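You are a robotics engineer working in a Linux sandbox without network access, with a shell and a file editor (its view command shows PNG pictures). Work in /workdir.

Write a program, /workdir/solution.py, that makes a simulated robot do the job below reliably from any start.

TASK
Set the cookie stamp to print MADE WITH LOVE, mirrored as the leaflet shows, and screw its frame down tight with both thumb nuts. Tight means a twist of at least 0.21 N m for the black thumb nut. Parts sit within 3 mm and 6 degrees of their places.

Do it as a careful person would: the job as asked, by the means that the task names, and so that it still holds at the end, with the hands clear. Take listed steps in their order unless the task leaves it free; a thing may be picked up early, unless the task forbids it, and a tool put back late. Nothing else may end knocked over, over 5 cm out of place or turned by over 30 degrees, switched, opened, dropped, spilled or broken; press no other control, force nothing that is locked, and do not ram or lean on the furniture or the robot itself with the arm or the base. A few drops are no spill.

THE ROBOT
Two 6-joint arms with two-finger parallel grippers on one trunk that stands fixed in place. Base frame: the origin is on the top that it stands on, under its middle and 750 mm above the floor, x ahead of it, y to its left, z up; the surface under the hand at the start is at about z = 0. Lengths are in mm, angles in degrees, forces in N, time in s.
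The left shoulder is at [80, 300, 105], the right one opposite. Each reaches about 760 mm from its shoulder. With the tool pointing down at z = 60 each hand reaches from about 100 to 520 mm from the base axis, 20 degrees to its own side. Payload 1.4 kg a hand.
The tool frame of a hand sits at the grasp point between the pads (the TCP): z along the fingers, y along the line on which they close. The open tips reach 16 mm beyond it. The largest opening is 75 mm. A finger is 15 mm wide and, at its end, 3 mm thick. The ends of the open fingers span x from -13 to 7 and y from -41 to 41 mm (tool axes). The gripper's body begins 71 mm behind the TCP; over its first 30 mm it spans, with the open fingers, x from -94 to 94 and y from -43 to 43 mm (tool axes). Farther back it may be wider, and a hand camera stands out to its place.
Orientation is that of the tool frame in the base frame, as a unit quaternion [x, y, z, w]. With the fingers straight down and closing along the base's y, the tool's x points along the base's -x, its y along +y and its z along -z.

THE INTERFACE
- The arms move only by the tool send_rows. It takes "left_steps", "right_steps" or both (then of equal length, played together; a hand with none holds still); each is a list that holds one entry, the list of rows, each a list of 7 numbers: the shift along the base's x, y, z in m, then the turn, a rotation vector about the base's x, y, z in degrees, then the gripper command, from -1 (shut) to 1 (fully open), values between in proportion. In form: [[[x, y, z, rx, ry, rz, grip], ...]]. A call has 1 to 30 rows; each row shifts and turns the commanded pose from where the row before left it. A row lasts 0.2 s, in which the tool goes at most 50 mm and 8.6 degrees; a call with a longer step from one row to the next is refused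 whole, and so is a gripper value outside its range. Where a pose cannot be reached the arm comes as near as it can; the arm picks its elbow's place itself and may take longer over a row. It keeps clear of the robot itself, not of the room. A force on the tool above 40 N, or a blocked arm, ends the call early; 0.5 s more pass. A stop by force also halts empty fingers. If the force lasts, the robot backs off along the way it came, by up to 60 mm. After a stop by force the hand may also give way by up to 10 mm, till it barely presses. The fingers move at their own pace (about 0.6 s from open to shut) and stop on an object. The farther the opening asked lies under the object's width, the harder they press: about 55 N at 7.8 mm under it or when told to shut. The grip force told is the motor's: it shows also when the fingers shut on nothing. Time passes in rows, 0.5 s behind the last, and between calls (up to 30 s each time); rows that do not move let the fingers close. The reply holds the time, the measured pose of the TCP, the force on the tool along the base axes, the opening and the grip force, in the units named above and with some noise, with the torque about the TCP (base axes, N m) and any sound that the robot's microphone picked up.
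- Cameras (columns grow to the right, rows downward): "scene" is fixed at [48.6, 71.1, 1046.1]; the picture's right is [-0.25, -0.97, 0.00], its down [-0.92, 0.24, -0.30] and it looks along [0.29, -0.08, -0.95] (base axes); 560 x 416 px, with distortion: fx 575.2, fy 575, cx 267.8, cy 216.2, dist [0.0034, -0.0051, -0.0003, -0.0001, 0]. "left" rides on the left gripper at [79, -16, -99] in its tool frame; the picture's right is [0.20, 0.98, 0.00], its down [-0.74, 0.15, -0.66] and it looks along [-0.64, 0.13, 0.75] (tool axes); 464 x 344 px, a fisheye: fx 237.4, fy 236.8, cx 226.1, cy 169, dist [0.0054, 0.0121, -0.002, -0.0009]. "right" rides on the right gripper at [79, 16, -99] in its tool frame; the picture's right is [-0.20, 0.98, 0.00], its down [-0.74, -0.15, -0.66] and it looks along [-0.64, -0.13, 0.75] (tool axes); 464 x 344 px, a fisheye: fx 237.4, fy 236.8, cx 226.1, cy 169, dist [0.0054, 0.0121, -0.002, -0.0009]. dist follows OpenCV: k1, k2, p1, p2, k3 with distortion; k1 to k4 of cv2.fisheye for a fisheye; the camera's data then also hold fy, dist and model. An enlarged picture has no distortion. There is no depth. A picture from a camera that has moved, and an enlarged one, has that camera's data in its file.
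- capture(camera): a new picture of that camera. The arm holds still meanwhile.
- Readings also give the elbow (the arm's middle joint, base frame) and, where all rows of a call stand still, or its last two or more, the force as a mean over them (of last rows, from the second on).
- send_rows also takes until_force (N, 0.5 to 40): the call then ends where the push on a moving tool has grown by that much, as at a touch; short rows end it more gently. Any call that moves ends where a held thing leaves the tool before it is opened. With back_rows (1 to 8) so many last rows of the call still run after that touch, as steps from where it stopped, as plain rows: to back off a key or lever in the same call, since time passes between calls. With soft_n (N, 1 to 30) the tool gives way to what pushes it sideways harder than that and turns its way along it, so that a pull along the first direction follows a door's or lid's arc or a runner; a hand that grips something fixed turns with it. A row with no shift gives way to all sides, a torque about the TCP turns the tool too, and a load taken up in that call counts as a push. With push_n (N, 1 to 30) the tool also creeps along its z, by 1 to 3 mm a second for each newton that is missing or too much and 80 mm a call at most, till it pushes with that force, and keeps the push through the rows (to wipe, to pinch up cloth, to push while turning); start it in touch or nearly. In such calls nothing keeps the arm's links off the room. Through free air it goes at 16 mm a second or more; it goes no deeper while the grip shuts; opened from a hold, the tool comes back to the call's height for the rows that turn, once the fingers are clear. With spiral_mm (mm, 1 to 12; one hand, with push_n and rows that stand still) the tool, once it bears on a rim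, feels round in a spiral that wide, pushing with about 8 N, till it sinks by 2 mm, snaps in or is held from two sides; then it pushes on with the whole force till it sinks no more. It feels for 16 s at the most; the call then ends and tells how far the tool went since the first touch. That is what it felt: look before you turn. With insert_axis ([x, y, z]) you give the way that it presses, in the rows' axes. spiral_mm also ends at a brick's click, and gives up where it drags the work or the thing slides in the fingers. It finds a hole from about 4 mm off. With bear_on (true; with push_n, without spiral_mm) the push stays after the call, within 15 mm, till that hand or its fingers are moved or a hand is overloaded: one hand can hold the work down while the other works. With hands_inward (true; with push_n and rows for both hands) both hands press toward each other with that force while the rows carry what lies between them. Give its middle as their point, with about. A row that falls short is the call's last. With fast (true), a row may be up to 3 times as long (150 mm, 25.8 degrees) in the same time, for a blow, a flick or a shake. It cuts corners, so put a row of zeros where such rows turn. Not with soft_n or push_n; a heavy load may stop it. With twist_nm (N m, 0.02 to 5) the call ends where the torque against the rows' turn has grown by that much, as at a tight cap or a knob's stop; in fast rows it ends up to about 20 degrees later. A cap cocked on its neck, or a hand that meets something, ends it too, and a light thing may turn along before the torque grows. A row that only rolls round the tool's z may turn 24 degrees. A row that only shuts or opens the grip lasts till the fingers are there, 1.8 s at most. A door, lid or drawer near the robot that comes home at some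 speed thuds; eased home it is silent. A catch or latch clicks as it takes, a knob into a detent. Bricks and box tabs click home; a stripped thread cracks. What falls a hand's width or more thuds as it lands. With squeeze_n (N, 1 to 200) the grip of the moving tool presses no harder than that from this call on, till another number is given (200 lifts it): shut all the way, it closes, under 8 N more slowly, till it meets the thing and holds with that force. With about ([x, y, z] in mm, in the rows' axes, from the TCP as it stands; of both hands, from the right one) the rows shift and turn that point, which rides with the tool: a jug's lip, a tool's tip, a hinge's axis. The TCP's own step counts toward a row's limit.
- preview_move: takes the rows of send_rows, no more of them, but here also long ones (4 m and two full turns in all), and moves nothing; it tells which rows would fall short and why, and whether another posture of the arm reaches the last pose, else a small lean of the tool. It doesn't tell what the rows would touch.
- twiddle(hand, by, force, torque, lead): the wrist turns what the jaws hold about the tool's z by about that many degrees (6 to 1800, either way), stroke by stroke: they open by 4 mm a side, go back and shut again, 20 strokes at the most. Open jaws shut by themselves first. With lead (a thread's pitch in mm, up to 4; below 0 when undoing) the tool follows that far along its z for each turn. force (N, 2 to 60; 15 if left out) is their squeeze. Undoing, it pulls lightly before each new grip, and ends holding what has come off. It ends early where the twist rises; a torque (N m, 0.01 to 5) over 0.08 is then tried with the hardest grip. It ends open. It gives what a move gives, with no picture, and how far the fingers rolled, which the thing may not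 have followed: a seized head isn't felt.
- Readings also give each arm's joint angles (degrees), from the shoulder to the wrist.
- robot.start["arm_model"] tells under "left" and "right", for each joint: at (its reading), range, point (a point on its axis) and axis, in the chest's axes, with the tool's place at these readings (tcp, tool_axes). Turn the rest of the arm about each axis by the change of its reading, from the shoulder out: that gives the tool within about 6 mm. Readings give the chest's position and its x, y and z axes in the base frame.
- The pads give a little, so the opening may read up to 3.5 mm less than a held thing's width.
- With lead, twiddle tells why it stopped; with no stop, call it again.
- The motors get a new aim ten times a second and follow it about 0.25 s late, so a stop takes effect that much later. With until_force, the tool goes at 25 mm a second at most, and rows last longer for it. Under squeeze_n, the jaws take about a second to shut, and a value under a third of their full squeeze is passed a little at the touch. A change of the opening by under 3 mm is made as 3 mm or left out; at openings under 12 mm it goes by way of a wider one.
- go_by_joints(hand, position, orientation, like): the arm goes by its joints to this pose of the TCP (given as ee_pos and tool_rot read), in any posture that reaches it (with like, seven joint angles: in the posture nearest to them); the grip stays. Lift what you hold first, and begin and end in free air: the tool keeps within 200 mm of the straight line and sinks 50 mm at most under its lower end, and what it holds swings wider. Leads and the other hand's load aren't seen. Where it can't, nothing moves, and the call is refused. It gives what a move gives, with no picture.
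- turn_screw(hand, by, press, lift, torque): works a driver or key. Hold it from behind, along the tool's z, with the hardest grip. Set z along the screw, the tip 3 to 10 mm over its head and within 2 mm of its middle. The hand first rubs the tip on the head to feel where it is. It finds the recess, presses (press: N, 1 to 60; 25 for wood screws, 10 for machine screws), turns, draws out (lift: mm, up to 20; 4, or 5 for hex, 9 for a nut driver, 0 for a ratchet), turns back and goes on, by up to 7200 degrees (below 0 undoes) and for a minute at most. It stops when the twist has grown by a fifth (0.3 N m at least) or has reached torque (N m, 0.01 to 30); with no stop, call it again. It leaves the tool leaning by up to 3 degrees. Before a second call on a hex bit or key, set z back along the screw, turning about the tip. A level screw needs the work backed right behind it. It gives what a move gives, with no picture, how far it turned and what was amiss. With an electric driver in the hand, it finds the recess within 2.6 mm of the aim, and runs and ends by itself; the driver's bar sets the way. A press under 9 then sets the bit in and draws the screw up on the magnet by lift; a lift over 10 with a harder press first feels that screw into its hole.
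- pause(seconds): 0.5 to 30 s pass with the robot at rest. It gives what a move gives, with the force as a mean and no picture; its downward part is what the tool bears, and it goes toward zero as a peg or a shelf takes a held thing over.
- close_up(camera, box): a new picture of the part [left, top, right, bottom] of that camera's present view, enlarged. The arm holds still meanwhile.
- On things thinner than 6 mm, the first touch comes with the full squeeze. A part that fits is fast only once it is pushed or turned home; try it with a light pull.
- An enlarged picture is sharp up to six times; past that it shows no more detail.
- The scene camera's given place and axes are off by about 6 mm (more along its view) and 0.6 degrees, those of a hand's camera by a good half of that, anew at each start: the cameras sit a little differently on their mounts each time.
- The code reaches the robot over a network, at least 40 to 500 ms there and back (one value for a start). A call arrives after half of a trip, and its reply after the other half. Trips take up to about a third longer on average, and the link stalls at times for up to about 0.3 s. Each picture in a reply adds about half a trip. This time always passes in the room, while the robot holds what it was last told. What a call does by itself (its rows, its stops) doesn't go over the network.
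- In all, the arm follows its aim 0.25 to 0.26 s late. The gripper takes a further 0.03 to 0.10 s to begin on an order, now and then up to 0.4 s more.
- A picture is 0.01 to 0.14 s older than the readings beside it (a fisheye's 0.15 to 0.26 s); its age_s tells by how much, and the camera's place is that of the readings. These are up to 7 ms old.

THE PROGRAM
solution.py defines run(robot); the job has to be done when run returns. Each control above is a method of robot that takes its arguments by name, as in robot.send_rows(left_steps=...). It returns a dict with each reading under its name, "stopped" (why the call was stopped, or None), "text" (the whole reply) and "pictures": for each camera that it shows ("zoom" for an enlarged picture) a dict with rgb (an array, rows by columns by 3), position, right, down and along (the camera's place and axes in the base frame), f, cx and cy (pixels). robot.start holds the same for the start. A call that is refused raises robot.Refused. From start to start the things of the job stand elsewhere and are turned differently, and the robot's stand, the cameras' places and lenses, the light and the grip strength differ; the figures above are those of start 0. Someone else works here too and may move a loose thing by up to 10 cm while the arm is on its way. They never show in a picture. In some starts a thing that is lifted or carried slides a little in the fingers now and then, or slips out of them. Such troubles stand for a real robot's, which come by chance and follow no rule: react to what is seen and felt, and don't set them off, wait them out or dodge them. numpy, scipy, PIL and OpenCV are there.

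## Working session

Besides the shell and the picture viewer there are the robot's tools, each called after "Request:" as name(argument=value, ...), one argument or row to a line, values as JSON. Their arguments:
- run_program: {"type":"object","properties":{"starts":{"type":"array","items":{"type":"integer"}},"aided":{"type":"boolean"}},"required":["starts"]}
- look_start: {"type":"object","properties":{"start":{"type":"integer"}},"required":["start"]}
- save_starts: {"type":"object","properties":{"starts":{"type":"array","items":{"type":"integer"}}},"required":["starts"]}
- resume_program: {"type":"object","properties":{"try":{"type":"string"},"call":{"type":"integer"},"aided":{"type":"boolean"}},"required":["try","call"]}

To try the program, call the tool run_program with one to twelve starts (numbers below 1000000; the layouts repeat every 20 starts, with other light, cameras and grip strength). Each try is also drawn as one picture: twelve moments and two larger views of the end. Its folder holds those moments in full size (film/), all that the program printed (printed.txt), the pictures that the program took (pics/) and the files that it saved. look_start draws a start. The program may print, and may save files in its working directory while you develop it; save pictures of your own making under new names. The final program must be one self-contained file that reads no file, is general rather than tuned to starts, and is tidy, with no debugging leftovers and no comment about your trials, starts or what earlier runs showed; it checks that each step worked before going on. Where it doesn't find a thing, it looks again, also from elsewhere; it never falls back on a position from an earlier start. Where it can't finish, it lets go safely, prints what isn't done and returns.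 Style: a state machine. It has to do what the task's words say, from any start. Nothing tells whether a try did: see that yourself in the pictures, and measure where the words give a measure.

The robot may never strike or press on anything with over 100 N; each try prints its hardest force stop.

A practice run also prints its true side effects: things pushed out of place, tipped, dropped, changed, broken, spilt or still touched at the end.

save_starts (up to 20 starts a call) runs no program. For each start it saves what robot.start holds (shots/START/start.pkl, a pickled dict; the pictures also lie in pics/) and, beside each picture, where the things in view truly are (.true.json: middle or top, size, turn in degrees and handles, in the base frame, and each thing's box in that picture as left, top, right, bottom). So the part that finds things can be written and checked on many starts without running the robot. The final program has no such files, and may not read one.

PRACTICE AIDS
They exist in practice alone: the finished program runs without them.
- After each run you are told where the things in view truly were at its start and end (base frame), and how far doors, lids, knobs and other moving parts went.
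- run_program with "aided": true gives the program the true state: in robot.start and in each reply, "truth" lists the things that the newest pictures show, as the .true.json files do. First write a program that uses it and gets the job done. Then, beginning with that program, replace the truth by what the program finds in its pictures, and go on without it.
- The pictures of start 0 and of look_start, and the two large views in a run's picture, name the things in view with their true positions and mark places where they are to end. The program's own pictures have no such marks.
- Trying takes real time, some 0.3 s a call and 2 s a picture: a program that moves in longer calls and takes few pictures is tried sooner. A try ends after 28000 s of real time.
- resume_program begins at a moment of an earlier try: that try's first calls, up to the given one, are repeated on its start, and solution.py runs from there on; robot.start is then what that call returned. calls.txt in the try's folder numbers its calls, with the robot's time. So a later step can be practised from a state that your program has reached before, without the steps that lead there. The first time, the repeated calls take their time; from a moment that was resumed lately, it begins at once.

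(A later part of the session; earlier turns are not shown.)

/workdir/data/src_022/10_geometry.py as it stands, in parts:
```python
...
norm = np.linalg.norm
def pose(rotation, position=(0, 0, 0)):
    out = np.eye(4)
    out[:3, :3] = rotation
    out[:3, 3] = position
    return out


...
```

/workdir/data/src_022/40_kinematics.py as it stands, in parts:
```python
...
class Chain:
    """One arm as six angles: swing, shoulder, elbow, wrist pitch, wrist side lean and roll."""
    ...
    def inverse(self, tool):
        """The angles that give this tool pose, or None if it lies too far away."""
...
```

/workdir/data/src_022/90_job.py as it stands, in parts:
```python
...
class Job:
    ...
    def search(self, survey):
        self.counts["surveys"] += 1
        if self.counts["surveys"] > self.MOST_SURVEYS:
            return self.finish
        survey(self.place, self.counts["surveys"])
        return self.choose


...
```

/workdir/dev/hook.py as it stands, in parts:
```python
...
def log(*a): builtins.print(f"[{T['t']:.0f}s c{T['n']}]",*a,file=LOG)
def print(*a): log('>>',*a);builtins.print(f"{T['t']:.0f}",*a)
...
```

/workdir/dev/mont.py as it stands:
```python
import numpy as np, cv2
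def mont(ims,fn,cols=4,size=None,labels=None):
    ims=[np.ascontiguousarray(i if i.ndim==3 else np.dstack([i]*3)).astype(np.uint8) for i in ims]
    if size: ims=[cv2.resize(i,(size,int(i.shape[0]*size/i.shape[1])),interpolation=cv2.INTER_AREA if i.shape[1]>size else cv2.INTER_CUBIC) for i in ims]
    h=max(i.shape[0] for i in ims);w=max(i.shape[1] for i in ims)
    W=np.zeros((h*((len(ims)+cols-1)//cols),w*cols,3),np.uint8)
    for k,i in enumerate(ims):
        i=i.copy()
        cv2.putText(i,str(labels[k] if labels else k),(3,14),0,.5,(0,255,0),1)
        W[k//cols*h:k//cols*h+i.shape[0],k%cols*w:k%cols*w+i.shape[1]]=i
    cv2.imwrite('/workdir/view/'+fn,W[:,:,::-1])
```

```bash
cd /workdir && cat src/90_job.py
```

```text
# ----------------------------------------------------------------------------------------------
# The job as a state machine: each state is a method that returns the next one
# ----------------------------------------------------------------------------------------------

# As the leaflet shows it from above: mirrored, top row first, and an M upside down for the W.
PRINT = "EDAM" "HTIW" "EVOL"
TILE_SEATS = [(letter.replace("W", "M"), shift(x, y, -Block.POCKET_DEPTH) @ spin(180 * (letter == "W")))
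              for letter, (x, y) in zip(PRINT, Block.POCKETS)]
FRAME_SEAT = shift(0, 0, Frame.THICKNESS)
NUT_SEATS = [shift(x, 0, Frame.THICKNESS + Nut.HEIGHT) for x in (-Block.STUD_X, Block.STUD_X)]


class Job:
    MOST_SETBACKS, MOST_SURVEYS, MOST_SECONDS = 40, 8, 6000

    def __init__(self, robot):
        self.robot, self.place = robot, Workplace(robot)
        self.errand = None  # the thing to move, and the seats in the block's axes that would do for it
        self.grasp = None  # how that thing is to be taken
        self.tight = set()  # the thumb nuts that are screwed down
        self.proofread_done = False
        self.counts = Counter()

    def run(self):
        state = self.calibrate
        while state:
            try:
                state = state()
            except (Mishap, self.robot.Refused) as trouble:
                print(f"Setback: {trouble}.")
                self.counts["setbacks"] += 1
                if self.counts["setbacks"] > self.MOST_SETBACKS:
                    state = self.finish
                else:
                    state = self.choose if isinstance(trouble, Replan) else self.recover

    # What is done so far

    def sits(self, thing, seat, above=0.0):
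        """Whether a thing is in that seat, or straight above it by at most so many mm."""
        target = nearest_turn(self.place.block.pose @ seat, thing.pose, thing.shape.SYMMETRY)
        error = difference(target, thing.pose)
        askew = norm(error[3:5]) / 1.5 if thing.shape is NUT else norm(error[3:])
        return thing is not self.place.carried and norm(error[:2]) < 4 and -4 < error[2] < above + 4 and askew < 7

    def seated_tiles(self):
        return {index: tile for index, (letter, seat) in enumerate(TILE_SEATS)
                for tile in self.place.every(TILES[letter]) if self.sits(tile, seat)}

    def frame_seated(self):
        return any(self.sits(frame, FRAME_SEAT) for frame in self.place.every(FRAME))

    def started_nuts(self):
        return {index: nut for index, seat in enumerate(NUT_SEATS)
                for nut in self.place.every(NUT) if self.sits(nut, seat, above=6)}

    def in_place(self, thing):
        if thing.shape is FRAME:
            return self.frame_seated()
        return thing in (*self.seated_tiles().values(), *self.started_nuts().values())

    def left_to_do(self):
        if not self.place.block:
            return ["the whole job"]
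        seated = self.seated_tiles()
        nuts = sum(nut in self.tight for nut in self.started_nuts().values())
        return ([f"tile {letter} in row {index // 4 + 1}" for index, letter in enumerate(PRINT) if index not in seated]
                + ["the frame"] * (not self.frame_seated()) + ["a thumb nut"] * (2 - nuts))

    # States that lead through the job

    def calibrate(self):
        calibrate(self.place)
        return self.survey

    def survey(self):
        survey_tiles(self.place, 0)
        survey_fittings(self.place, 0)
        return self.choose

    def choose(self):
        if max(arm.reply["time"] for arm in self.place.arms) > self.MOST_SECONDS:
            return self.finish
        if len(self.seated_tiles()) < len(TILE_SEATS):
            self.proofread_done = False
            return self.choose_tile
        if not self.proofread_done:
            return self.proofread
        if not self.frame_seated():
            return self.choose_frame
        if any(nut not in self.tight for nut in self.started_nuts().values()):
            return self.screw
        return self.choose_nut if len(self.started_nuts()) < len(NUT_SEATS) else self.check

    def choose_tile(self):
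        """Takes on a tile of the first row that isn't full, or one that has to be turned or moved first."""
        place, seated = self.place, self.seated_tiles()
        loose = [tile for tile in place.every(Tile) if tile not in seated.values()]
        row = min(index // 4 for index in range(len(TILE_SEATS)) if index not in seated)
        wanted = [TILE_SEATS[index] for index in range(4 * row, 4 * row + 4) if index not in seated]
        errands = [(tile, [seat @ spin(yaw) for yaw in range(0, 360, tile.shape.SYMMETRY)])
                   for letter, seat in wanted for tile in loose if tile.shape.letter == letter]
        in_the_way = [tile for tile in loose if tile.shape.letter in set(PRINT)
                      and any(0 < apart(tile.pose, other.pose) < 45 for other, _ in errands)]
        errands += [(tile, []) for tile in loose if tile.shape.letter is None or place.on_block(tile)]
        errands.sort(key=lambda errand: not place.on_block(errand[0]))
        return self.take_on(errands + [(tile, []) for tile in in_the_way]) or self.search_tiles

    def proofread(self):
        if not self.frame_seated():
            inspect_block(self.place, list(self.seated_tiles().values()))
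        self.proofread_done = True
        return self.choose

    def choose_frame(self):
        errands = [(frame, [FRAME_SEAT, FRAME_SEAT @ spin(180)]) for frame in self.place.every(FRAME)]
        return self.take_on(errands) or self.search_fittings

    def choose_nut(self):
        started = self.started_nuts()
        seats = [seat @ spin(yaw) for index, seat in enumerate(NUT_SEATS) if index not in started
                 for yaw in range(0, 360, 30)]
        errands = [(nut, seats) for nut in self.place.every(NUT) if nut not in started.values()]
        return self.take_on(errands) or self.search_fittings

    def planner(self):
        thing, seats = self.errand
        return Planner(self.place, thing, [self.place.block.pose @ seat for seat in seats])

    def take_on(self, errands):
        """Settles on the first errand that can be done."""
        for self.errand in errands:
            cost, arm, self.grasp = self.planner().pick()
            if cost < NEVER:
                self.place.use(arm).opening = opening_for(self.grasp)
                self.place.tried[arm, self.grasp] += 1
                self.counts["fumbles"] = 0
                return self.pick
        return None

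    def pick(self):
        """Takes the thing, unless the close look on the way shows it to be in its place after all."""
        thing, _ = self.errand
        rise = close_in(self.place, thing, lambda: thing.pose @ self.grasp.tool)
        if self.in_place(thing):
            raise Replan(f"the {thing.shape.name} is in its place after all")
        pick_up(self.place, thing, self.grasp, rise)
        return self.carry

    def carry(self):
        place, planner = self.place, self.planner()
        thing = place.carried
        cost, target = planner.insertion_at(place.arm, place.grasp, place.held)
        if cost == NEVER:
            return self.put_aside
        seat = inv(place.block.pose) @ target
        set_in(place, seat)
        if not self.sits(thing, seat, above=6 * (thing.shape is NUT)):
            raise Mishap(f"the {thing.shape.name} does not sit right")
        print(f"The {thing.shape.name} is on the block.")
        place.tried.clear()
        return self.choose

    def put_aside(self):
        put_down(self.place, self.planner())
        return self.choose

    def screw(self):
        nut = next(nut for nut in self.started_nuts().values() if nut not in self.tight)
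        Screwing(self.place, nut).run()
        self.tight.add(nut)
        print("The thumb nut is tight.")
        return self.choose

    def check(self):
        """The nuts can only be all the way down if the frame and the tiles are, too."""
        for nut in sorted(self.place.every(NUT), key=lambda nut: apart(nut.pose, self.place.arm.tool)):
            inspect_block(self.place, [nut])
        self.tight = {nut for nut in self.tight if any(self.sits(nut, seat) for seat in NUT_SEATS)}
        return self.choose if self.left_to_do() else self.finish

    def finish(self):
        """Lets go of what is still held, takes the hands away and tells how far the job got."""
        for step in (self.put_aside, self.release, *(partial(self.place.park, arm) for arm in self.place.arms)):
            if self.place.carried or step != self.put_aside:
                with contextlib.suppress(Mishap, self.robot.Refused):
                    step()
        left = self.left_to_do()
        print(f"Not done: {', '.join(left)}." if left else "The stamp is set and screwed down.")

    # States that deal with setbacks

    def recover(self):
        place = self.place
        if not place.block:
            return self.calibrate
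        if place.carried:
            place.arm.grip(0, place.carried.shape.SQUEEZE)
            if place.arm.gap > 1.2:
                self.counts["fumbles"] += 1
                return self.refind_block if self.counts["fumbles"] < 2 else self.put_aside if self.counts["fumbles"] < 4 else self.release
            print(f"The {place.carried.shape.name} has slipped out of the fingers.")
            place.forget(place.carried)
            place.take(None, None, None)
        return self.release

    def release(self):
        """Opens the fingers; a thing that is still in them is first brought down to a free spot."""
        place = self.place
        if place.carried:
            set_down_blindly(place, self.planner())
        elif place.arm and place.arm.opening == 0:
            place.arm.grip(Screwing.OPENING)
        return self.look_again

    def refind_block(self):
        self.place.move_block(find_block(self.place, self.place.block.pose))
        return self.carry

    def look_again(self):
        """Looks for what has moved or fallen, where the hand is and on the block."""
        place = self.place
        spot = place.arm.tool[:2, 3]
        place.move_block(find_block(place, place.block.pose))
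        views = overviews(place, [spot, place.block.pose[:2, 3]])
        find_frame(place, views, spot)
        find_tiles(place, views)
        find_nuts(place, views)
        return self.choose

    def search_tiles(self):
        loose = set(self.place.every(Tile)) - set(self.seated_tiles().values())
        for thing in [*loose, self.place.one(TRAY), self.place.one(LEAFLET)]:
            self.place.forget(thing)
        return self.search(survey_tiles)

    def search_fittings(self):
        for thing in self.place.every(BOARD) + self.place.every(FRAME) + self.place.every(NUT):
            if not self.place.on_block(thing):
                self.place.forget(thing)
        return self.search(survey_fittings)

    def search(self, survey):
        self.counts["surveys"] += 1
        if self.counts["surveys"] > self.MOST_SURVEYS:
            return self.finish
        survey(self.place, self.counts["surveys"])
        return self.choose


def run(robot):
    Job(robot).run()
```

```bash
cd /workdir && grep -n "c37[0-9]\|c38[0-9]\|c39[0-9]" runs/022_start88/log.txt | cut -c1-260 | head -50
```

```text
251:[944s c372]     settle left [-0.3  1.5  0.1 -0.2 -0.2  0.3] F [-0.4 -1.3 -0.6]
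252:[944s c373]     fit#125 tile with its letter hidden 0.97/156 [ 203.1 -102.4   10.9] yaw 160.3 lean 84.7
253:[950s c375]     settle left [ 0.4  0.7 -4.  -0.4 -0.1  0.1] F [0.5 1.2 0.5]
254:[954s c376]     settle left [-1.   0.2 -1.2  0.2 -0.1  0.4] F [ 0.  -0.4 -0.4]
255:[956s c377]     grip (0, 25) 17.3 tool [ 187.8 -102.9   23.6] F [-0.1 -1.4  0.4]
256:[959s c379]     fit#126 tile with its letter hidden 1.00/50 [ 203.9 -102.4   47.3] yaw 113.7 lean 89.2
257:[959s c379]     fit#127 tile with its letter hidden 1.00/50 [ 203.9 -102.4   47.3] yaw 113.7 lean 89.2
258:[959s c379]       refit moved [-2.3 -0.4 -0.6 -1.8  4.5  0.7]
259:[959s c379]     held vs grasp [ 2.6 -0.4 -0.6  0.2  4.6 -1.9]
260:[968s c381]   call send_rows None ["left hand out of reach, approached as far as the arm can: row 5 (row 5: the arm would meet the robot's body; short by 5.0 mm and 7.0 degrees)"]
261:[970s c382]   call send_rows None ["left hand out of reach, approached as far as the arm can: row 1 (row 1: the arm would meet the robot's body; short by 8.0 mm and 1.0 degrees)"]
262:[970s c382]     settle left [  54.    98.8 -150.1   18.9   41.4   22.6] F [-0.2  1.3 -0.4]
263:[971s c384]   call send_rows None ["left hand out of reach, approached as far as the arm can: row 1 (row 1: the arm would meet the robot's body; short by 9.0 mm and 3.0 degrees)"]
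264:[973s c385]   call send_rows None ["left hand out of reach, approached as far as the arm can: row 1 (row 1: the arm would meet the robot's body; short by 20.0 mm and 5.0 degrees)"]
265:[973s c385]     settle left [  43.9  105.  -173.5   18.5   44.6   23.2] F [ 0.1  3.1 -0.9]
266:[974s c386]   call send_rows None ["left hand out of reach, approached as far as the arm can: row 1 (row 1: the arm would meet the robot's body; short by 14.0 mm and 4.0 degrees)"]
267:[975s c387]   call send_rows None ["left hand out of reach, approached as far as the arm can: row 1 (row 1: the arm would meet the robot's body; short by 33.0 mm and 6.0 degrees)"]
268:[975s c387]     touch_down above aim 114.1
269:[978s c389]     grip (27,) 27.2 tool [ 30.4   6.5 129.3] F [-0.1  1.1 -0.3]
270:[991s c393]     fit#128 tile with its letter hidden 0.36/72 [166.7 -77.5   0.2] yaw 30.6 lean 2.5
271:[997s c395]     fit#129 tile with its letter hidden 0.01/103 [167.9 -93.7   0.2] yaw 102.7 lean 0.0
272:[1001s c397]     fit#130 tile with its letter hidden 0.17/76 [163.9 -72.5   1.7] yaw 119.8 lean 0.3
273:[1001s c397]     fit#131 tile with its letter hidden 0.27/193 [158.8 -65.1   6.3] yaw 0.5 lean 87.5
274:[1001s c397] >> Setback: the tile with its letter hidden is not where it was put.
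275:[1006s c399] overviews # 132
276:[1006s c399]     fit#133 block 0.99/423 [310.7  13.3  27.2] yaw -163.2 lean 0.2
```

```bash
cd /workdir && cat dev/hook.py && cat /tmp/t4.py | head -50 && grep -l "would meet" runs/02*/log.txt runs/018*/log.txt; grep -c "out of reach" runs/022*/log.txt runs/021*/log.txt
```

```text
# ---- development hooks ----
import pickle,time,os,traceback,builtins
np.set_printoptions(precision=1,suppress=True,linewidth=200)
LOG=open('log.txt','w',buffering=1);T={'t':0,'n':0};VIEWS=[]
def log(*a): builtins.print(f"[{T['t']:.0f}s c{T['n']}]",*a,file=LOG)
def print(*a): log('>>',*a);builtins.print(f"{T['t']:.0f}",*a)
def dump(v): 
    d=dict(v.__dict__);d['rgb']=v.rgb.clip(0,255).astype(np.uint8);return d
def wrapf(owner,name,after):
    g=globals() if owner is None else None
    f=g[name] if g else getattr(owner,name)
    def w(*a,**k):
        r=f(*a,**k);after(r,*a,**k);return r
    if g: g[name]=w
    else: setattr(owner,name,w)
def _call(r,arm,control,*a,**k):
    T['t']=r['time'];T['n']+=1
    extra=[l for l in r['text'].split('\n') if l.strip() and ':' not in l[:24] and 'joints allow' not in l]
    if r['stopped'] or extra or control!='send_rows': log('  call',control,r['stopped'],extra)
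wrapf(Arm,'call',_call)
def _look(v,*a,**k): T['n']+=1
wrapf(Arm,'look',_look)
os.makedirs('fits',exist_ok=True);NF=[0]
def _best(f,views,shape,*a,**k):
    NF[0]+=1;pickle.dump(([dump(v) for v in views],getattr(shape,'name','fingers'),getattr(shape,'foot_label',1),f.pose,tuple(x for x in a if isinstance(x,(np.ndarray,tuple,list,float,int,type(None)))),k),open(f'fits/{NF[0]}.pkl','wb'))
    log(f'    fit#{NF[0]}',getattr(shape,'name','fingers'),f'{f.support:.2f}/{f.count}',f.pose[:3,3],f'yaw {yaw_of(f.pose):.1f} lean {lean_of(f.pose):.1f}')
wrapf(None,'best_fit',_best)
wrapf(None,'find_nut',lambda f,views,*a:_best(f,views,NUT,*a));wrapf(None,'find_toppled_tile',lambda f,views,*a:_best(f,views,TILES[None],*a))
def _re(f,view,shape,place,play,guesses,freedom,pivot=None):
    _best(f,[view],shape,place,play,freedom,pivot);log('      refit moved',difference(place,f.pose))
wrapf(None,'refit',_re)
def _settle(r,arm,goal,rise): log('    settle',arm.side,difference(arm.tool_at(goal),arm.tool),'F',np.array(arm.reply[arm.side+'_wrist_force']))
wrapf(Arm,'settle',_settle)
wrapf(Arm,'grip',lambda r,arm,*a:log('    grip',a,arm.gap,'tool',arm.tool[:3,3],'F',np.array(arm.reply[arm.side+'_wrist_force'])))
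wrapf(Workplace,'measure_held',lambda r,p,**k:log('    held vs grasp',difference(np.eye(4),p.held@p.grasp.tool@np.eye(4)) if 0 else np.r_[(p.held-inv(p.grasp.tool))[:3,3],rotation_vector(p.held@p.grasp.tool)]))
def _cal(r,p):
    for a in p.arms: log(a.side,'offsets',a.offsets,a.tool_offset[:3,3],difference(a.read_mount,a.mount))
    log('block',p.block.pose[:3,3],yaw_of(p.block.pose))
wrapf(None,'calibrate',_cal)
def _sv(r,p,*a): log('things',*[f"{t.shape.name[:8]}{t.middle.round().astype(int).tolist()}{'' if lean_of(t.pose)<5 else round(lean_of(t.pose))}" for t in p.things])
wrapf(None,'survey_fittings',_sv);wrapf(Job,'look_again',lambda r,j:_sv(r,j.place));wrapf(Job,'search_tiles',lambda r,j:_sv(r,j.place))
def _ov(vs,*a): NF[0]+=1;pickle.dump(([dump(v) for v in vs],None,1,None,(),{}),open(f'fits/{NF[0]}.pkl','wb'));log('overviews #',NF[0])
wrapf(None,'overviews',_ov)
wrapf(Planner,'pick',lambda r,p:log('PICK',p.thing.shape.name,p.start[:3,3],'%.0f'%r[0],r[1] and r[1].side,r[2] and (r[2].width,(p.start@r[2].tool)[:3,2].round(2).tolist()),f'cpu {time.process_time():.0f}'))
_sits=Job.sits
def _carry(r,job):
    t,seats=job.errand
    if seats and job.place.on_block(t): log('  RESULT',t.shape.name,min((difference(job.place.block.pose@s,t.pose) for s in seats),key=norm))
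wrapf(Job,'carry',_carry)
def _lu(r,place,seat,entry,*a):
    arm=place.arm;G=place.block.pose@shift(0,0,entry)@seat
    log('    lined up',difference(G,arm.tool_at(arm.swung(arm.angles+arm.play,place.held[:3,3],G[2,3]))@place.held))
wrapf(None,'line_up',_lu)
wrapf(Arm,'touch_down',lambda r,arm,pt,h:log('    touch_down above aim %.1f'%(apply(arm.tool,pt)[2]-h)))
wrapf(Arm,'press',lambda r,arm,pt,h,f,stir:log('    press above aim %.1f'%(r-h),f,stir,*arm.FT))
_ease=Arm.ease
def ease(arm): arm.FT=(arm.reply[arm.side+'_wrist_force'],arm.reply[arm.side+'_ft_torque']);_ease(arm)
Arm.ease=ease
wrapf(Screwing,'let_go',lambda r,s,start:log('  STROKE %.0f'%r,'h %.1f'%s.height,*s.arm.FT,'block %.1f'%yaw_of(s.place.block.pose),s.place.block.pose[:2,3]))
wrapf(Screwing,'stroke',lambda r,s:log('  stroke resisted',r));wrapf(Screwing,'tighten',lambda r,s,w:log('  tighten',w,r))
wrapf(Screwing,'__init__',lambda r,s,*a:log('SCREW',s.arm.side,s.tilt,s.first,s.last))
def save_state(job,tag):
    p=job.place
    pickle.dump(dict(arms=[{k:v for k,v in a.__dict__.items() if k not in('robot','reply','chain')} for a in p.arms],chains=[a.chain.__dict__ for a in p.arms],arm=p.arms.index(p.arm),things=[(t.shape.name,t.pose) for t in p.things]),open(f'state_{tag}.pkl','wb'))
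SHAPES={s.name:s for s in[BLOCK,FRAME,NUT,LEAFLET,TRAY,BOARD,*TILES.values()]}
def load_state(robot,fn):
    d=pickle.load(open(fn,'rb'));job=Job.__new__(Job);real=robot.start
    class R0: start=pickle.load(open('/workdir/shots/0/start.pkl','rb'))
    job.__init__(R0);job.robot=robot;p=job.place
    for a,s,c in zip(p.arms,d['arms'],d['chains']): a.__dict__.update(s);a.robot=robot;a.chain.__dict__.update(c)
    p.arm=p.arms[d['arm']];p.things=[Thing(SHAPES[n],P) for n,P in d['things']];return job
_choose=Job.choose
def _ch(job):
    if not job.place.carried: save_state(job,T['n']);log('STATE',T['n'])
    return _choose(job)
Job.choose=_ch
class Enough(Exception): pass
T0=os.stat('log.txt').st_mtime;CAP=[float(open('/workdir/dev/cap.txt').read())*60];Job.MOST_SECONDS=3500
class Tap:
    def __init__(s,robot): s.r=robot;s.start=robot.start;s.Refused=robot.Refused;s.f=open('trace.pkl','wb');s.put('start',{},robot.start)
    def put(s,n,k,r): pickle.dump((n,k,{a:b for a,b in r.items() if a!='pictures'}),s.f);s.f.flush()
    def __getattr__(s,n):
        def w(**k):
            if os.stat('trace.pkl').st_mtime-T0>CAP[0] or os.path.exists('/workdir/STOP') or os.path.exists('STOP'): raise Enough()
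            r=getattr(s.r,n)(**k);s.put(n,k,r);return r
        return w
MAIN=[run]
def run(robot):
    try: MAIN[0](Tap(robot))
    except Enough: log('TIME CAP')
    except Exception: log(traceback.format_exc());raise
    finally: log('END cpu',time.process_time(),'real',os.stat('trace.pkl').st_mtime-T0,'rss',__import__('resource').getrusage(0).ru_maxrss//1024)
import sys; sys.path.insert(0,'/workdir/dev')
from lib import *
import glob
def trace(run):
    f=open(f'/workdir/runs/{run}/trace.pkl','rb');out=[]
    while True:
        try: out.append(pickle.load(f))
        except Exception: return out
T=trace('021_start66');st=T[0][2];ch=Chain(st,'right');print(ch.low,ch.high,st['arm_model']['right']['range'])
for n,k,r in T:
    if n=='send_rows' and 515<r['time']<531:
        q=ch.inverse(pose(Rotation.from_quat(r['right_tool_rot']).as_matrix(),r['right_ee_pos']));print(round(r['time']),q,r['right_joint angles'],r['right_ft_torque'])
# extremes of all runs
for run in sorted(glob.glob('/workdir/runs/021_*'))+sorted(glob.glob('/workdir/runs/018_*')):
    T=trace(run.split('/')[-1]);st=T[0][2];print(run[-11:],'oor',sum('out of reach' in r.get('text','') for n,k,r in T),Counter(r['text'].split('out of reach')[1].split(': ')[2][:18] for n,k,r in T if 'out of reach' in r.get('text','')))
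runs/022_start88/log.txt
runs/018_start28/log.txt
runs/022_start81/log.txt:0
runs/022_start83/log.txt:0
runs/022_start84/log.txt:0
runs/022_start86/log.txt:1
runs/022_start87/log.txt:0
runs/022_start88/log.txt:7
runs/022_start89/log.txt:0
runs/022_start90/log.txt:0
runs/022_start92/log.txt:0
runs/022_start95/log.txt:0
runs/022_start96/log.txt:0
runs/022_start99/log.txt:0
runs/021_start60/log.txt:0
runs/021_start61/log.txt:0
runs/021_start62/log.txt:0
runs/021_start63/log.txt:0
runs/021_start65/log.txt:0
runs/021_start66/log.txt:16
runs/021_start67/log.txt:0
runs/021_start69/log.txt:2
runs/021_start73/log.txt:0
runs/021_start74/log.txt:0
runs/021_start77/log.txt:0
runs/021_start78/log.txt:1
```

```bash
cd /workdir && cat src/40_kinematics.py src/70_cell.py
```

```text
# ----------------------------------------------------------------------------------------------
# Arm kinematics
# ----------------------------------------------------------------------------------------------


class Chain:
    """One arm as six angles: swing, shoulder, elbow, wrist pitch, wrist side lean and roll."""

    def __init__(self, start, side):
        model = start["arm_model"][side]
        chest = pose(np.array(start["chest axes"]).T, start["chest position"])
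        used = [i for i, axis in enumerate(model["axis"]) if any(axis)]
        points = apply(chest, np.array(model["point"])[used])
        axes = np.array(model["axis"])[used] @ chest[:3, :3].T
        tool_axes = Rotation.from_matrix(np.array(model["tool_axes"]).T).as_matrix()
        self.start_tool = chest @ pose(tool_axes, model["tcp"])
        centre = points[5] + axes[5] * ((points[4] - points[5]) @ axes[5])
        self.foot = points[0][:2]
        self.shoulder = (norm(points[1][:2] - self.foot), points[1][2])
        self.links = (norm(points[2] - points[1]), norm(points[3] - points[2]), norm(centre - points[3]))
        self.wrist = apply(inv(self.start_tool), centre)
        here = self.inverse(self.start_tool)
        ahead, left, up = heading(here[0]), heading(here[0] + 90), np.array([0, 0, 1])
        signs = np.sign(np.sum(axes * [up, left, left, left, ahead, -self.start_tool[:3, 2]], axis=1))
        travel = np.array(model["range"])[used] - np.array(model["at"])[used, None]
        self.low, self.high = np.sort(here[:, None] + signs[:, None] * travel, axis=1).T

    def forward(self, q):
        pitches = np.radians(np.cumsum(q[1:4]))
        out = self.shoulder[0] + np.cos(pitches) @ self.links
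        height = self.shoulder[1] - np.sin(pitches) @ self.links
        hand = turn(0, sum(q[1:4]) - 90, 0) @ turn(q[4], 0, 0) @ spin(q[5]) @ DOWN
        return shift(*self.foot, 0) @ spin(q[0]) @ shift(out, 0, height) @ hand @ shift(*-self.wrist)

    def inverse(self, tool):
        """The angles that give this tool pose, or None if it lies too far away."""
        centre = apply(tool, self.wrist)
        dx, dy = centre[:2] - self.foot
        swing = math.atan2(dy, dx)
        c, s = math.cos(swing), math.sin(swing)
        local = np.array([[c, s, 0], [-s, c, 0], [0, 0, 1]]) @ tool[:3, :3]
        pitch = math.atan2(-local[2, 2], local[0, 2])
        side = math.asin(max(-1.0, min(1.0, local[1, 2])))
        ahead = np.array([math.sin(pitch), 0, math.cos(pitch)])
        roll = math.atan2(-ahead @ local[:, 1], -ahead @ local[:, 0])
        upper, fore, hand = self.links
        out = math.hypot(dx, dy) - self.shoulder[0] - hand * math.cos(pitch)
        down = self.shoulder[1] - centre[2] - hand * math.sin(pitch)
        bend = (out * out + down * down - upper * upper - fore * fore) / (2 * upper * fore)
        if abs(bend) >= 1:
            return None
        elbow = math.acos(bend)
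        shoulder = math.atan2(down, out) - math.atan2(fore * math.sin(elbow), upper + fore * bend)
        return np.degrees([swing, shoulder, elbow, pitch - shoulder - elbow, side, roll])

    def margin(self, q):
        """Degrees left to the nearest joint limit."""
        return min((q - self.low).min(), (self.high - q).min())



# ----------------------------------------------------------------------------------------------
# The workplace: both arms, and what is known of the things on the table
# ----------------------------------------------------------------------------------------------


class Workplace:
    TABLE = (np.eye(4), prism(rectangle(900, 900), -50, 0))
    TRUNK = (np.eye(4), prism(rectangle(45, 45), 0, 900))
    NEAREST_LEAFLET = (shift(470, 0, 0) @ turn(0, Leaflet.LEAN, 0), prism(rectangle(40, 900, 40, 0), 0, Leaflet.LENGTH))

    def __init__(self, robot):
        self.left, self.right = self.arms = [Arm(robot, side) for side in ("left", "right")]
        self.arm = None  # the one at work; the other is parked
        self.things = []
        self.doubted = []  # points at which an unknown thing seemed to lie
        self.tried = Counter()  # how often an arm has used a grasp since a part last went in
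        self.body = [(shift(*arm.chain.foot, 0), prism(rectangle(45, 45), 0, 190)) for arm in self.arms] + [self.TRUNK]
        self.carried = self.held = self.grasp = None  # the thing in the hand, its pose there, and the grasp

    def every(self, kind):
        return [thing for thing in self.things if thing.shape is kind or type(thing.shape) is kind]

    def one(self, kind):
        return next(iter(self.every(kind)), None)

    @property
    def block(self):
        return self.one(BLOCK)

    def on_block(self, thing):
        x, y, z = apply(inv(self.block.pose), thing.middle)
        return thing not in (self.block, self.carried) and abs(x) < 110 and abs(y) < 62.5 and z > -5

    def take(self, thing, grasp, held):
        self.carried, self.grasp, self.held = thing, grasp, held
        self.arm.load = apply(held, np.vstack(thing.shape.solids)) if thing else np.zeros((0, 3))

    def forget(self, thing):
        self.things = [other for other in self.things if other is not thing]

    def move_block(self, place):
        change = place @ inv(self.block.pose)
        for thing in [self.block, *filter(self.on_block, self.things)]:
            thing.pose = change @ thing.pose

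    def grounded(self, thing):
        """The pose of a loose part with its height, which the arms misjudge, put right by what it lies on."""
        if not isinstance(thing.shape, (Tile, Frame, Nut)) or thing is self.carried or self.on_block(thing):
            return thing.pose
        floors = [0.0]
        for slab in self.every(Slab):
            inside = (slab.shape.outline[2] - np.abs(apply(inv(slab.pose), thing.middle)[:2])).min()
            if inside > -15:
                floors = [slab.shape.floor] + (floors if inside < 15 else [])
        error = min(np.array(floors) - thing.points[:, 2].min(), key=abs)
        return shift(0, 0, max(error, -8)) @ thing.pose

    def obstacles(self, apart_from):
        others = [(self.grounded(thing), thing.shape.solids) for thing in self.things if thing is not apart_from]
        return Obstacles([self.TABLE, *self.body] + [(place, solid) for place, solids in others for solid in solids])

    @property
    def tall(self):
        leaflet = self.one(LEAFLET)
        return Obstacles([(leaflet.pose, Leaflet.solids[0]) if leaflet else self.NEAREST_LEAFLET, *self.body])

    # Going places

    def park(self, arm):
        arm.travel(np.array([20 if arm is self.left else -20, -90, 80, 85, 0, 0.0]), self.tall)

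    def use(self, arm):
        if arm is not self.arm:
            self.park(self.right if arm is self.left else self.left)
            self.arm = arm
        return arm

    def nearer_arm(self, point):
        if self.carried:
            return self.arm
        return min(self.arms, key=lambda arm: norm(point[:2] - arm.chain.foot) - 60 * (arm is self.arm))

    def visit(self, point, distances, slants=(15,), unlike=()):
        """Brings a camera to see a point: from above, or from as far as can be from some views."""
        arm = self.use(self.nearer_arm(point))

        def merit(angles):
            eye = (arm.tool_at(angles) @ arm.mount)[:3, 3]
            sight = (eye - point) / norm(eye - point)
            novelty = min((norm(sight - (view.eye - point) / norm(view.eye - point)) for view in unlike), default=0)
            return sight[2] + novelty - norm(eye - point) / 600 - np.abs(angles - arm.angles).max() / 1500

        for target in np.linspace(point, [300, arm.chain.foot[1] / 2, 0], 8):
            choices = [angles for slant in slants for angles in arm.viewpoints(target, distances, self.tall, slant)]
            if choices:
                return arm.travel(max(choices, key=merit), self.tall)
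        raise Mishap(f"no camera gets a view of {np.round(point)}")

    # Looking

    def look(self, points=None):
        if self.carried:
            self.carried.pose = self.arm.tool @ self.held
        return self.arm.look(points)

    def unexplained(self, view):
        """The view with all known parts masked."""
        return view.masked([hull for thing in self.things if not isinstance(thing.shape, (Slab, Leaflet, Block))
                            for hull in thing.hulls])

    def screened(self, view, points, *apart_from):
        """The view with the known things masked that may stand between the camera and some points."""
        hulls, level = [], (points[:, 2].min() + points[:, 2].max()) / 2
        for thing in (thing for thing in self.things if thing not in apart_from):
            local = apply(inv(thing.pose), np.vstack([points, view.eye]))
            for solid, hull in zip(thing.shape.solids, thing.hulls):
                beside = np.maximum(local.min(axis=0) - solid.max(axis=0), solid.min(axis=0) - local.max(axis=0))
                if beside.max() < -3.5 and hull[:, 2].max() > level + 2:
                    hulls.append(hull)
        return view.masked(hulls)

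    def look_at(self, thing, margin):
        """An enlarged picture of a thing, and its shape as far as the block lets it show."""
        if thing is self.carried:
            thing.pose = self.arm.tool @ self.held
        sunk = isinstance(thing.shape, Tile) and self.on_block(thing)
        shape = Tile(thing.shape.letter, sunk=True) if sunk else thing.shape
        view = self.look(thing.surroundings(margin))
        return self.screened(view, Thing(shape, thing.pose).points, thing), shape

    def measure(self, thing, stray=4.0):
        """Fits a thing that lies about where it is thought to be. Tells whether it was seen there."""
        view, shape = self.look_at(thing, 6 + 3 * stray)
        guesses = [shift(x, y, 0) @ thing.pose
                   for x, y in [(0, 0), *circle(1.2 * stray, corners=6), *circle(2.6 * stray, corners=12)]]
        freedom = [2 * stray, 2 * stray, 2.5, 2.5, 2.5, 8]
        if self.on_block(thing):
            fit = refit(view, shape, thing.pose, shape.PLAY, [shift(0, 0, 6) @ thing.pose, *guesses], freedom)
        else:
            fit = best_fit([view], shape, guesses, freedom, COARSE, 0.75)
        if fit.support < 0.5 or fit.count < 25:
            return False
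        thing.pose = self.bedded(fit.pose, view.eye) if isinstance(shape, Tile) and self.on_block(thing) else fit.pose
        return True

    def bedded(self, tile, eye):
        """A camera misjudges distances, but an upright tile that is well inside a pocket stands on its floor."""
        above = apply(inv(self.block.pose), tile[:3, 3])[2] + Block.POCKET_DEPTH
        sight = eye - apply(tile, [0, 0, Tile.HEAD_TOP])
        return shift(*-sight * above / sight[2]) @ tile if above < 4 and lean_of(tile) < 7 else tile

    def measure_neighbours(self, thing, before):
        """Brings the tiles around a thing that was just measured into line with it."""
        step = thing.pose[:3, 3] - before[:3, 3]
        for other in self.every(Tile):
            if other is not thing and not self.on_block(other) and apart(other.pose, thing.pose) < 75:
                other.pose = shift(*step) @ other.pose
                if apart(other.pose, thing.pose) < 42:
                    self.measure(other, 2.0)

    def measure_block(self):
        """Fits the block to a picture of it, which takes out what the arm is off by in this posture."""
        block = self.block
        view = self.look(apply(block.pose, prism(Block.OUTLINE, -10, 0)))
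        view = self.screened(view, block.points, block)
        level = shift(*block.pose[:2, 3], Block.HEIGHT) @ spin(yaw_of(block.pose))
        guesses = [block.pose] + [level @ shift(x, y, 0) for x, y in [(0, 0), (3, 0), (-3, 0), *circle(6, corners=4)]]
        fit = best_fit([view], BLOCK, guesses, [4, 4, 2, 0.5, 0.5, 2], COARSE, 0.97, prior=level)
        if fit.support < 0.6:
            raise Mishap("the block is not where it was")
        self.move_block(fit.pose)

    def measure_held(self):
        """Fits the thing in the hand. It may sink between the pads, but hardly shifts or turns otherwise."""
        thing, tool = self.carried, self.arm.tool
        view, shape = self.look_at(thing, 10)
        pads = shift(*apply(tool, [0, 0, Fingers.TIP - 4])) @ spin(bearing(tool[:3, 1]) - 90)
        sunk = [shift(0, 0, -depth) @ thing.pose for depth in (0, 3.5, 7)]
        fit = refit(view, shape, thing.pose, [0.04, 0.05, 0.4, 0.1, 0.2, 0.1], sunk, [1.5, 0.4, 2, 1, 1.5, 1], pads)
        if fit.support < 0.35:
            raise Mishap(f"the {thing.shape.name} is not seen in the fingers")
        self.take(thing, self.grasp, inv(tool) @ fit.pose)
        thing.pose = fit.pose

    def check_room(self, point, radius):
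        """Makes sure that no tile has come to lie unnoticed where the hand is about to go down."""
        view = self.unexplained(self.look(point + prism(rectangle(radius + 15, radius + 15), 0)))
        for patch in pink_patches(view, self.block.pose, 220):
            if norm((patch - point)[:2]) < radius and all(norm(patch - other) > 15 for other in self.doubted):
                self.doubted.append(patch)
                raise Mishap("something lies where the table was free")
```

```bash
cd /workdir && cat > /tmp/t9.py <<'EOF'
import sys; sys.path.insert(0,'/workdir/dev')
from lib import *
def trace(run):
    f=open(f'/workdir/runs/{run}/trace.pkl','rb');out=[]
    while True:
        try: out.append(pickle.load(f))
        except Exception: return out
np.set_printoptions(precision=1,suppress=True,linewidth=200)
T=trace('022_start88');st=T[0][2];ch=Chain(st,'left');print(ch.low,ch.high,ch.foot)
for n,k,r in T:
    if n=='send_rows' and 955<r['time']<985:
        P=pose(Rotation.from_quat(r['left_tool_rot']).as_matrix(),r['left_ee_pos'])
        q=ch.inverse(P);print(round(r['time']),q,P[:3,3],P[:3,2].round(2)*100,P[:3,0].round(2)*100,len(k['left_steps'][0]), 'oor' if 'out of reach' in r['text'] else '')
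        if 'out of reach' in r['text'] and r['time']<969: print(np.array(k['left_steps'][0])*[1000,1000,1000,1,1,1,1])
EOF
python /tmp/t9.py; grep -n -B3 -A3 "would meet" runs/018_start28/log.txt | cut -c1-230 | head -30; grep "out of reach" runs/022_start86/log.txt | cut -c1-250; sed -n 243,252p runs/022_start88/log.txt | cut -c1-250
```

```text
[-173.  -178.   -11.8  -74.2  -88.  -118. ] [148.   28.  161.2 101.8  88.  118. ] [ 60.1 299.8]
956 [-90.9 -55.   75.2  66.2  27.5 -94.7] [ 168.8 -126.6   33.7] [ 46.  -6. -89.] [88. -7. 46.] 3 
959 [-90.9 -57.   70.3  73.6  27.5 -94.8] [ 169.3 -126.1   67.9] [ 46.  -6. -89.] [88. -7. 46.] 9 
966 [-89.  -85.5  85.4  79.   -0.4  27.4] [ 43.9  -1.4 125.4] [ -0. -19. -98.] [-48.  86. -17.] 30 
968 [-88.3 -85.5  85.5  79.1  -0.4  56. ] [ 31.9 -15.6 128.1] [ -0. -19. -98.] [-85.  52. -10.] 20 oor
[[ -3.8  -3.2   0.7   0.    1.4   7.3  -1. ]
 [ -3.4  -3.8   0.7   0.    1.4   7.3  -1. ]
 [ -2.8  -4.2   0.8   0.    1.4   7.3  -1. ]
 [ -2.3  -4.7   0.9   0.    1.4   7.3  -1. ]
 [ -1.6  -5.1   1.    0.    1.4   7.3  -1. ]
 [ -0.9  -5.3   1.    0.    1.4   7.3  -1. ]
 [ -0.2  -5.5   1.1   0.    1.4   7.3  -1. ]
 [ 23.9 -22.4 -10.7   1.   -7.6   1.4  -1. ]
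 [ 19.8 -13.8  -5.6   0.5  -6.3   1.1  -1. ]
 [ 19.8 -13.3  -4.5   0.5  -6.3   1.1  -1. ]
 [ 19.6 -12.7  -3.3   0.5  -6.3   1.1  -1. ]
 [ 19.2 -12.   -2.1   0.5  -6.3   1.1  -1. ]
 [ 18.4 -11.4  -0.9   0.5  -6.3   1.   -1. ]
 [ 17.5 -10.8   0.2   0.5  -6.3   1.   -1. ]
 [ -0.3   7.1 -20.2   1.7   0.1   0.   -1. ]
 [ -0.    0.1 -12.    0.   -0.    0.   -1. ]
 [ -0.    0.2 -12.    0.   -0.    0.   -1. ]
 [ -0.   -0.   -0.    0.   -0.    0.   -1. ]
 [ -0.   -0.   -0.    0.   -0.    0.   -1. ]
 [ -0.   -0.   -0.    0.   -0.    0.   -1. ]]
970 [-88.3 -85.5  85.4  79.2  -0.3  56.5] [ 31.8 -15.7 128.1] [  0. -19. -98.] [-85.  52. -10.] 30 oor
971 [-88.3 -85.6  85.5  80.4  -3.3  56.2] [ 22.9  -9.7 130.1] [ -5. -17. -98.] [-85.  53.  -5.] 30 oor
973 [-88.2 -85.4  85.3  80.9  -3.   55.9] [ 24.7  -8.5 129.4] [ -5. -16. -99.] [-84.  53.  -5.] 13 oor
974 [-88.2 -85.4  85.   81.6  -4.4  55.8] [ 20.5  -6.5 131.7] [ -7. -15. -99.] [-84.  54.  -2.] 30 oor
975 [-88.1 -85.   85.2  81.8  -4.9  55.6] [ 19.5  -5.4 129.6] [ -8. -14. -99.] [-84.  54.  -1.] 25 oor
976 [-88.2 -84.9  85.1  81.9  -4.9  55.6] [ 19.5  -5.3 129.4] [ -8. -14. -99.] [-84.  54.  -1.] 1 
978 [-88.2 -84.9  85.   82.1  -4.7  55.6] [ 20.   -4.9 129.4] [ -8. -14. -99.] [-84.  54.  -1.] 3 
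980 [-87.9 -84.9  78.2  89.   -4.9  55.1] [ 21.2  -2.7 159.5] [ -8. -14. -99.] [-84.  55.  -1.] 8 
366-[915s c421]     fit#148 tile with its letter hidden 0.91/81 [164.7 -31.3  51.2] yaw 179.9 lean 100.2
367-[915s c421]       refit moved [-0.   0.3 -0.  -0.5  0.   0. ]
368-[915s c421]     held vs grasp [ 0.5  0.   0.4 -0.   0.6 -0. ]
369:[920s c422]   call send_rows None ["left hand out of reach, approached as far as the arm can: row 22 (row 22: the arm would meet the robot's body; short by 10.0 mm and 5.0 degrees)"]
370-[920s c422] >> Setback: row 1 steps farther than a row can; nothing moved.
371-[921s c423]     grip (0, 25) 17.6 tool [ 84.3   2.1 122.5] F [ 0.7 -0.8  0.9]
372:[922s c424]   call send_rows None ["left hand out of reach, approached as far as the arm can: row 1 (row 1: the arm would meet the robot's body; short by 15.0 mm and 6.0 degrees)"]
373-[922s c425] overviews # 149
374-[922s c425]     fit#150 block 0.94/90 [313.4   9.   23.1] yaw -163.2 lean 1.9
375-[927s c427] overviews # 151
[2069s c902]   call send_rows None ['left hand out of reach, approached as far as the arm can: row 16 (row 16: joint 4 at its end (1 is at the shoulder); short by 6.0 mm and 8.0 degrees)']
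[896s c358]     touch_down above aim 4.3
[899s c360]     grip (27,) 27.4 tool [190.9 -99.8  22.1] F [ 0.   0.3 -0.7]
[905s c363]     fit#121 tile with its letter hidden 0.49/137 [ 199.  -105.9  -10.7] yaw 178.6 lean 4.9
[912s c365]     fit#122 tile with its letter hidden 0.50/193 [ 195.  -109.9    6.4] yaw 0.9 lean 2.2
[916s c367]     fit#123 tile with its letter hidden 0.53/198 [ 194.2 -100.8    6.2] yaw -0.4 lean 3.5
[916s c367]     fit#124 tile with its letter hidden 0.92/480 [ 204.9 -102.     9.4] yaw 105.2 lean 88.7
[916s c367] STATE 367
[916s c367] PICK tile with its letter hidden [ 204.9 -102.     9.7] 73 left (18.0, [0.48, 0.07, -0.87]) cpu 35
[944s c372]     settle left [-0.3  1.5  0.1 -0.2 -0.2  0.3] F [-0.4 -1.3 -0.6]
[944s c373]     fit#125 tile with its letter hidden 0.97/156 [ 203.1 -102.4   10.9] yaw 160.3 lean 84.7
```

```bash
cd /workdir && ls runs/022_start88/ runs/022_start88/film | head -40; cat dev/state.py; cat /tmp/t7.py | head -40
```

```text
runs/022_start88/:
calls.txt
film
film.png
fits
log.txt
pics
printed.txt
solution.py
state_1098.pkl
state_120.pkl
state_143.pkl
state_170.pkl
state_205.pkl
state_230.pkl
state_251.pkl
state_302.pkl
state_343.pkl
state_367.pkl
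state_410.pkl
state_434.pkl
state_458.pkl
state_484.pkl
state_516.pkl
state_541.pkl
state_563.pkl
state_588.pkl
state_614.pkl
state_634.pkl
state_658.pkl
state_687.pkl
state_720.pkl
state_735.pkl
state_813.pkl
state_838.pkl
state_954.pkl
state_982.pkl
trace.pkl

runs/022_start88/film:
import sys; sys.path.insert(0,'/workdir/dev')
from show import *
def load_state(fn):
    d=pickle.load(open(fn,'rb'));job=Job.__new__(Job)
    class R0: start=pickle.load(open('/workdir/shots/0/start.pkl','rb'))
    job.__init__(R0);p=job.place
    for a,s,c in zip(p.arms,d['arms'],d['chains']): a.__dict__.update(s);a.chain.__dict__.update(c)
    p.arm=p.arms[d['arm']];p.things=[Thing(SHAPES[n],P) for n,P in d['things']];return job
import sys; sys.path.insert(0,'/workdir/dev')
from state import *
import glob,re
from multiprocessing import Pool
def one(run):
    fs=sorted(glob.glob(run+'/state_*.pkl'),key=lambda f:int(re.findall(r'(\d+)\.pkl',f)[0]))
    job=load_state(fs[0]);p=job.place;out=[]
    for t in p.every(Tile)+p.every(FRAME)+p.every(NUT):
        if isinstance(t.shape,Tile):
            if t.shape.letter and t.shape.letter not in PRINT: continue
            seats=[s@spin(y) for l,s in TILE_SEATS if l==t.shape.letter for y in range(0,360,t.shape.SYMMETRY)]
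        elif t.shape is FRAME: seats=[FRAME_SEAT,FRAME_SEAT@spin(180)]
        else: seats=[s@spin(y) for s in NUT_SEATS for y in range(0,360,30)]
        job.errand=(t,seats);out.append('%.0f'%job.planner().pick()[0])
    job=load_state(fs[-1]);p=job.place;sc=[]
    for n in job.started_nuts().values():
        try: s=Screwing(p,n);sc.append(s.first-s.last)
        except Mishap: sc.append(None)
    return run[-7:]+' '+' '.join(out)+f' {sc}'
with Pool(6) as P: print('\n'.join(P.map(one,sorted(glob.glob('/workdir/runs/021_*')+glob.glob('/workdir/runs/018_*')))))
```

View /workdir/runs/022_start88/film.png

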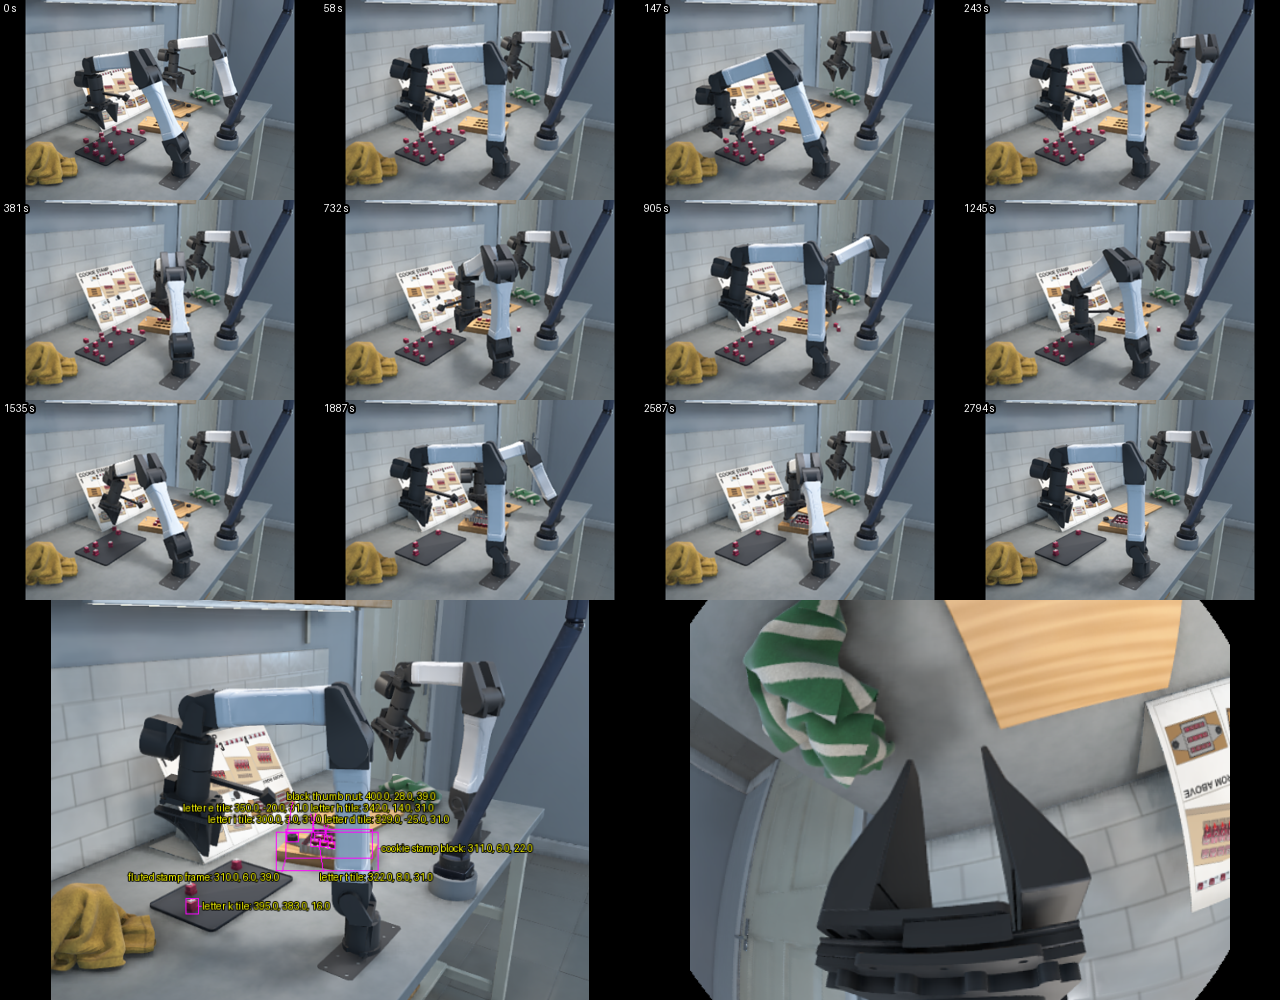

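```bash
cd /workdir && python - <<'EOF'
import glob,re,numpy as np
v=[]
for f in glob.glob('runs/02[12]*/log.txt')+glob.glob('runs/018*/log.txt'):
    for l in open(f):
        m=re.search(r'settle \w+ \[([^\]]*)\]',l)
        if m:
            a=np.array(m.group(1).split(),float);v.append((np.linalg.norm(a[:3]),f[5:16],l[:16]))
v.sort(reverse=True);print(len(v));print(*v[:16],sep='\n');print(np.percentile([x[0] for x in v],[50,90,99,99.9]))
EOF
cat /tmp/ed1.py
```

```text
5059
(np.float64(207.49568670215774), '022_start88', '[973s c385]     ')
(np.float64(187.6364836592287), '022_start88', '[970s c382]     ')
(np.float64(73.52482573933787), '021_start66', '[548s c272]     ')
(np.float64(68.42199938616234), '021_start66', '[547s c270]     ')
(np.float64(64.97030090741461), '021_start66', '[546s c268]     ')
(np.float64(64.65609020038251), '021_start66', '[544s c266]     ')
(np.float64(46.63485820713943), '021_start66', '[543s c264]     ')
(np.float64(38.529988320787226), '021_start66', '[542s c262]     ')
(np.float64(31.193108213193504), '021_start66', '[540s c260]     ')
(np.float64(24.720436889343198), '021_start69', '[1980s c960]    ')
(np.float64(18.940432941197518), '021_start66', '[538s c257]     ')
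(np.float64(18.0288657435791), '021_start66', '[526s c245]     ')
(np.float64(17.932651783827176), '021_start66', '[527s c247]     ')
(np.float64(17.740631330367023), '021_start66', '[525s c243]     ')
(np.float64(17.333493589002767), '021_start66', '[529s c249]     ')
(np.float64(12.077251342917393), '018_start28', '[1067s c490]    ')
[ 2.00997512  4.08411557  7.86981326 63.61085874]
import re
def sub(fn, old, new):
    p='/workdir/src/'+fn; s=open(p).read()
    assert s.count(old)==1, (fn, s.count(old), old[:60])
    open(p,'w').write(s.replace(old,new))
def between(fn, a, b, new):
    p='/workdir/src/'+fn; s=open(p).read()
    i=s.index(a); j=s.index(b,i) if b else len(s)
    open(p,'w').write(s[:i]+new+s[j:])
```

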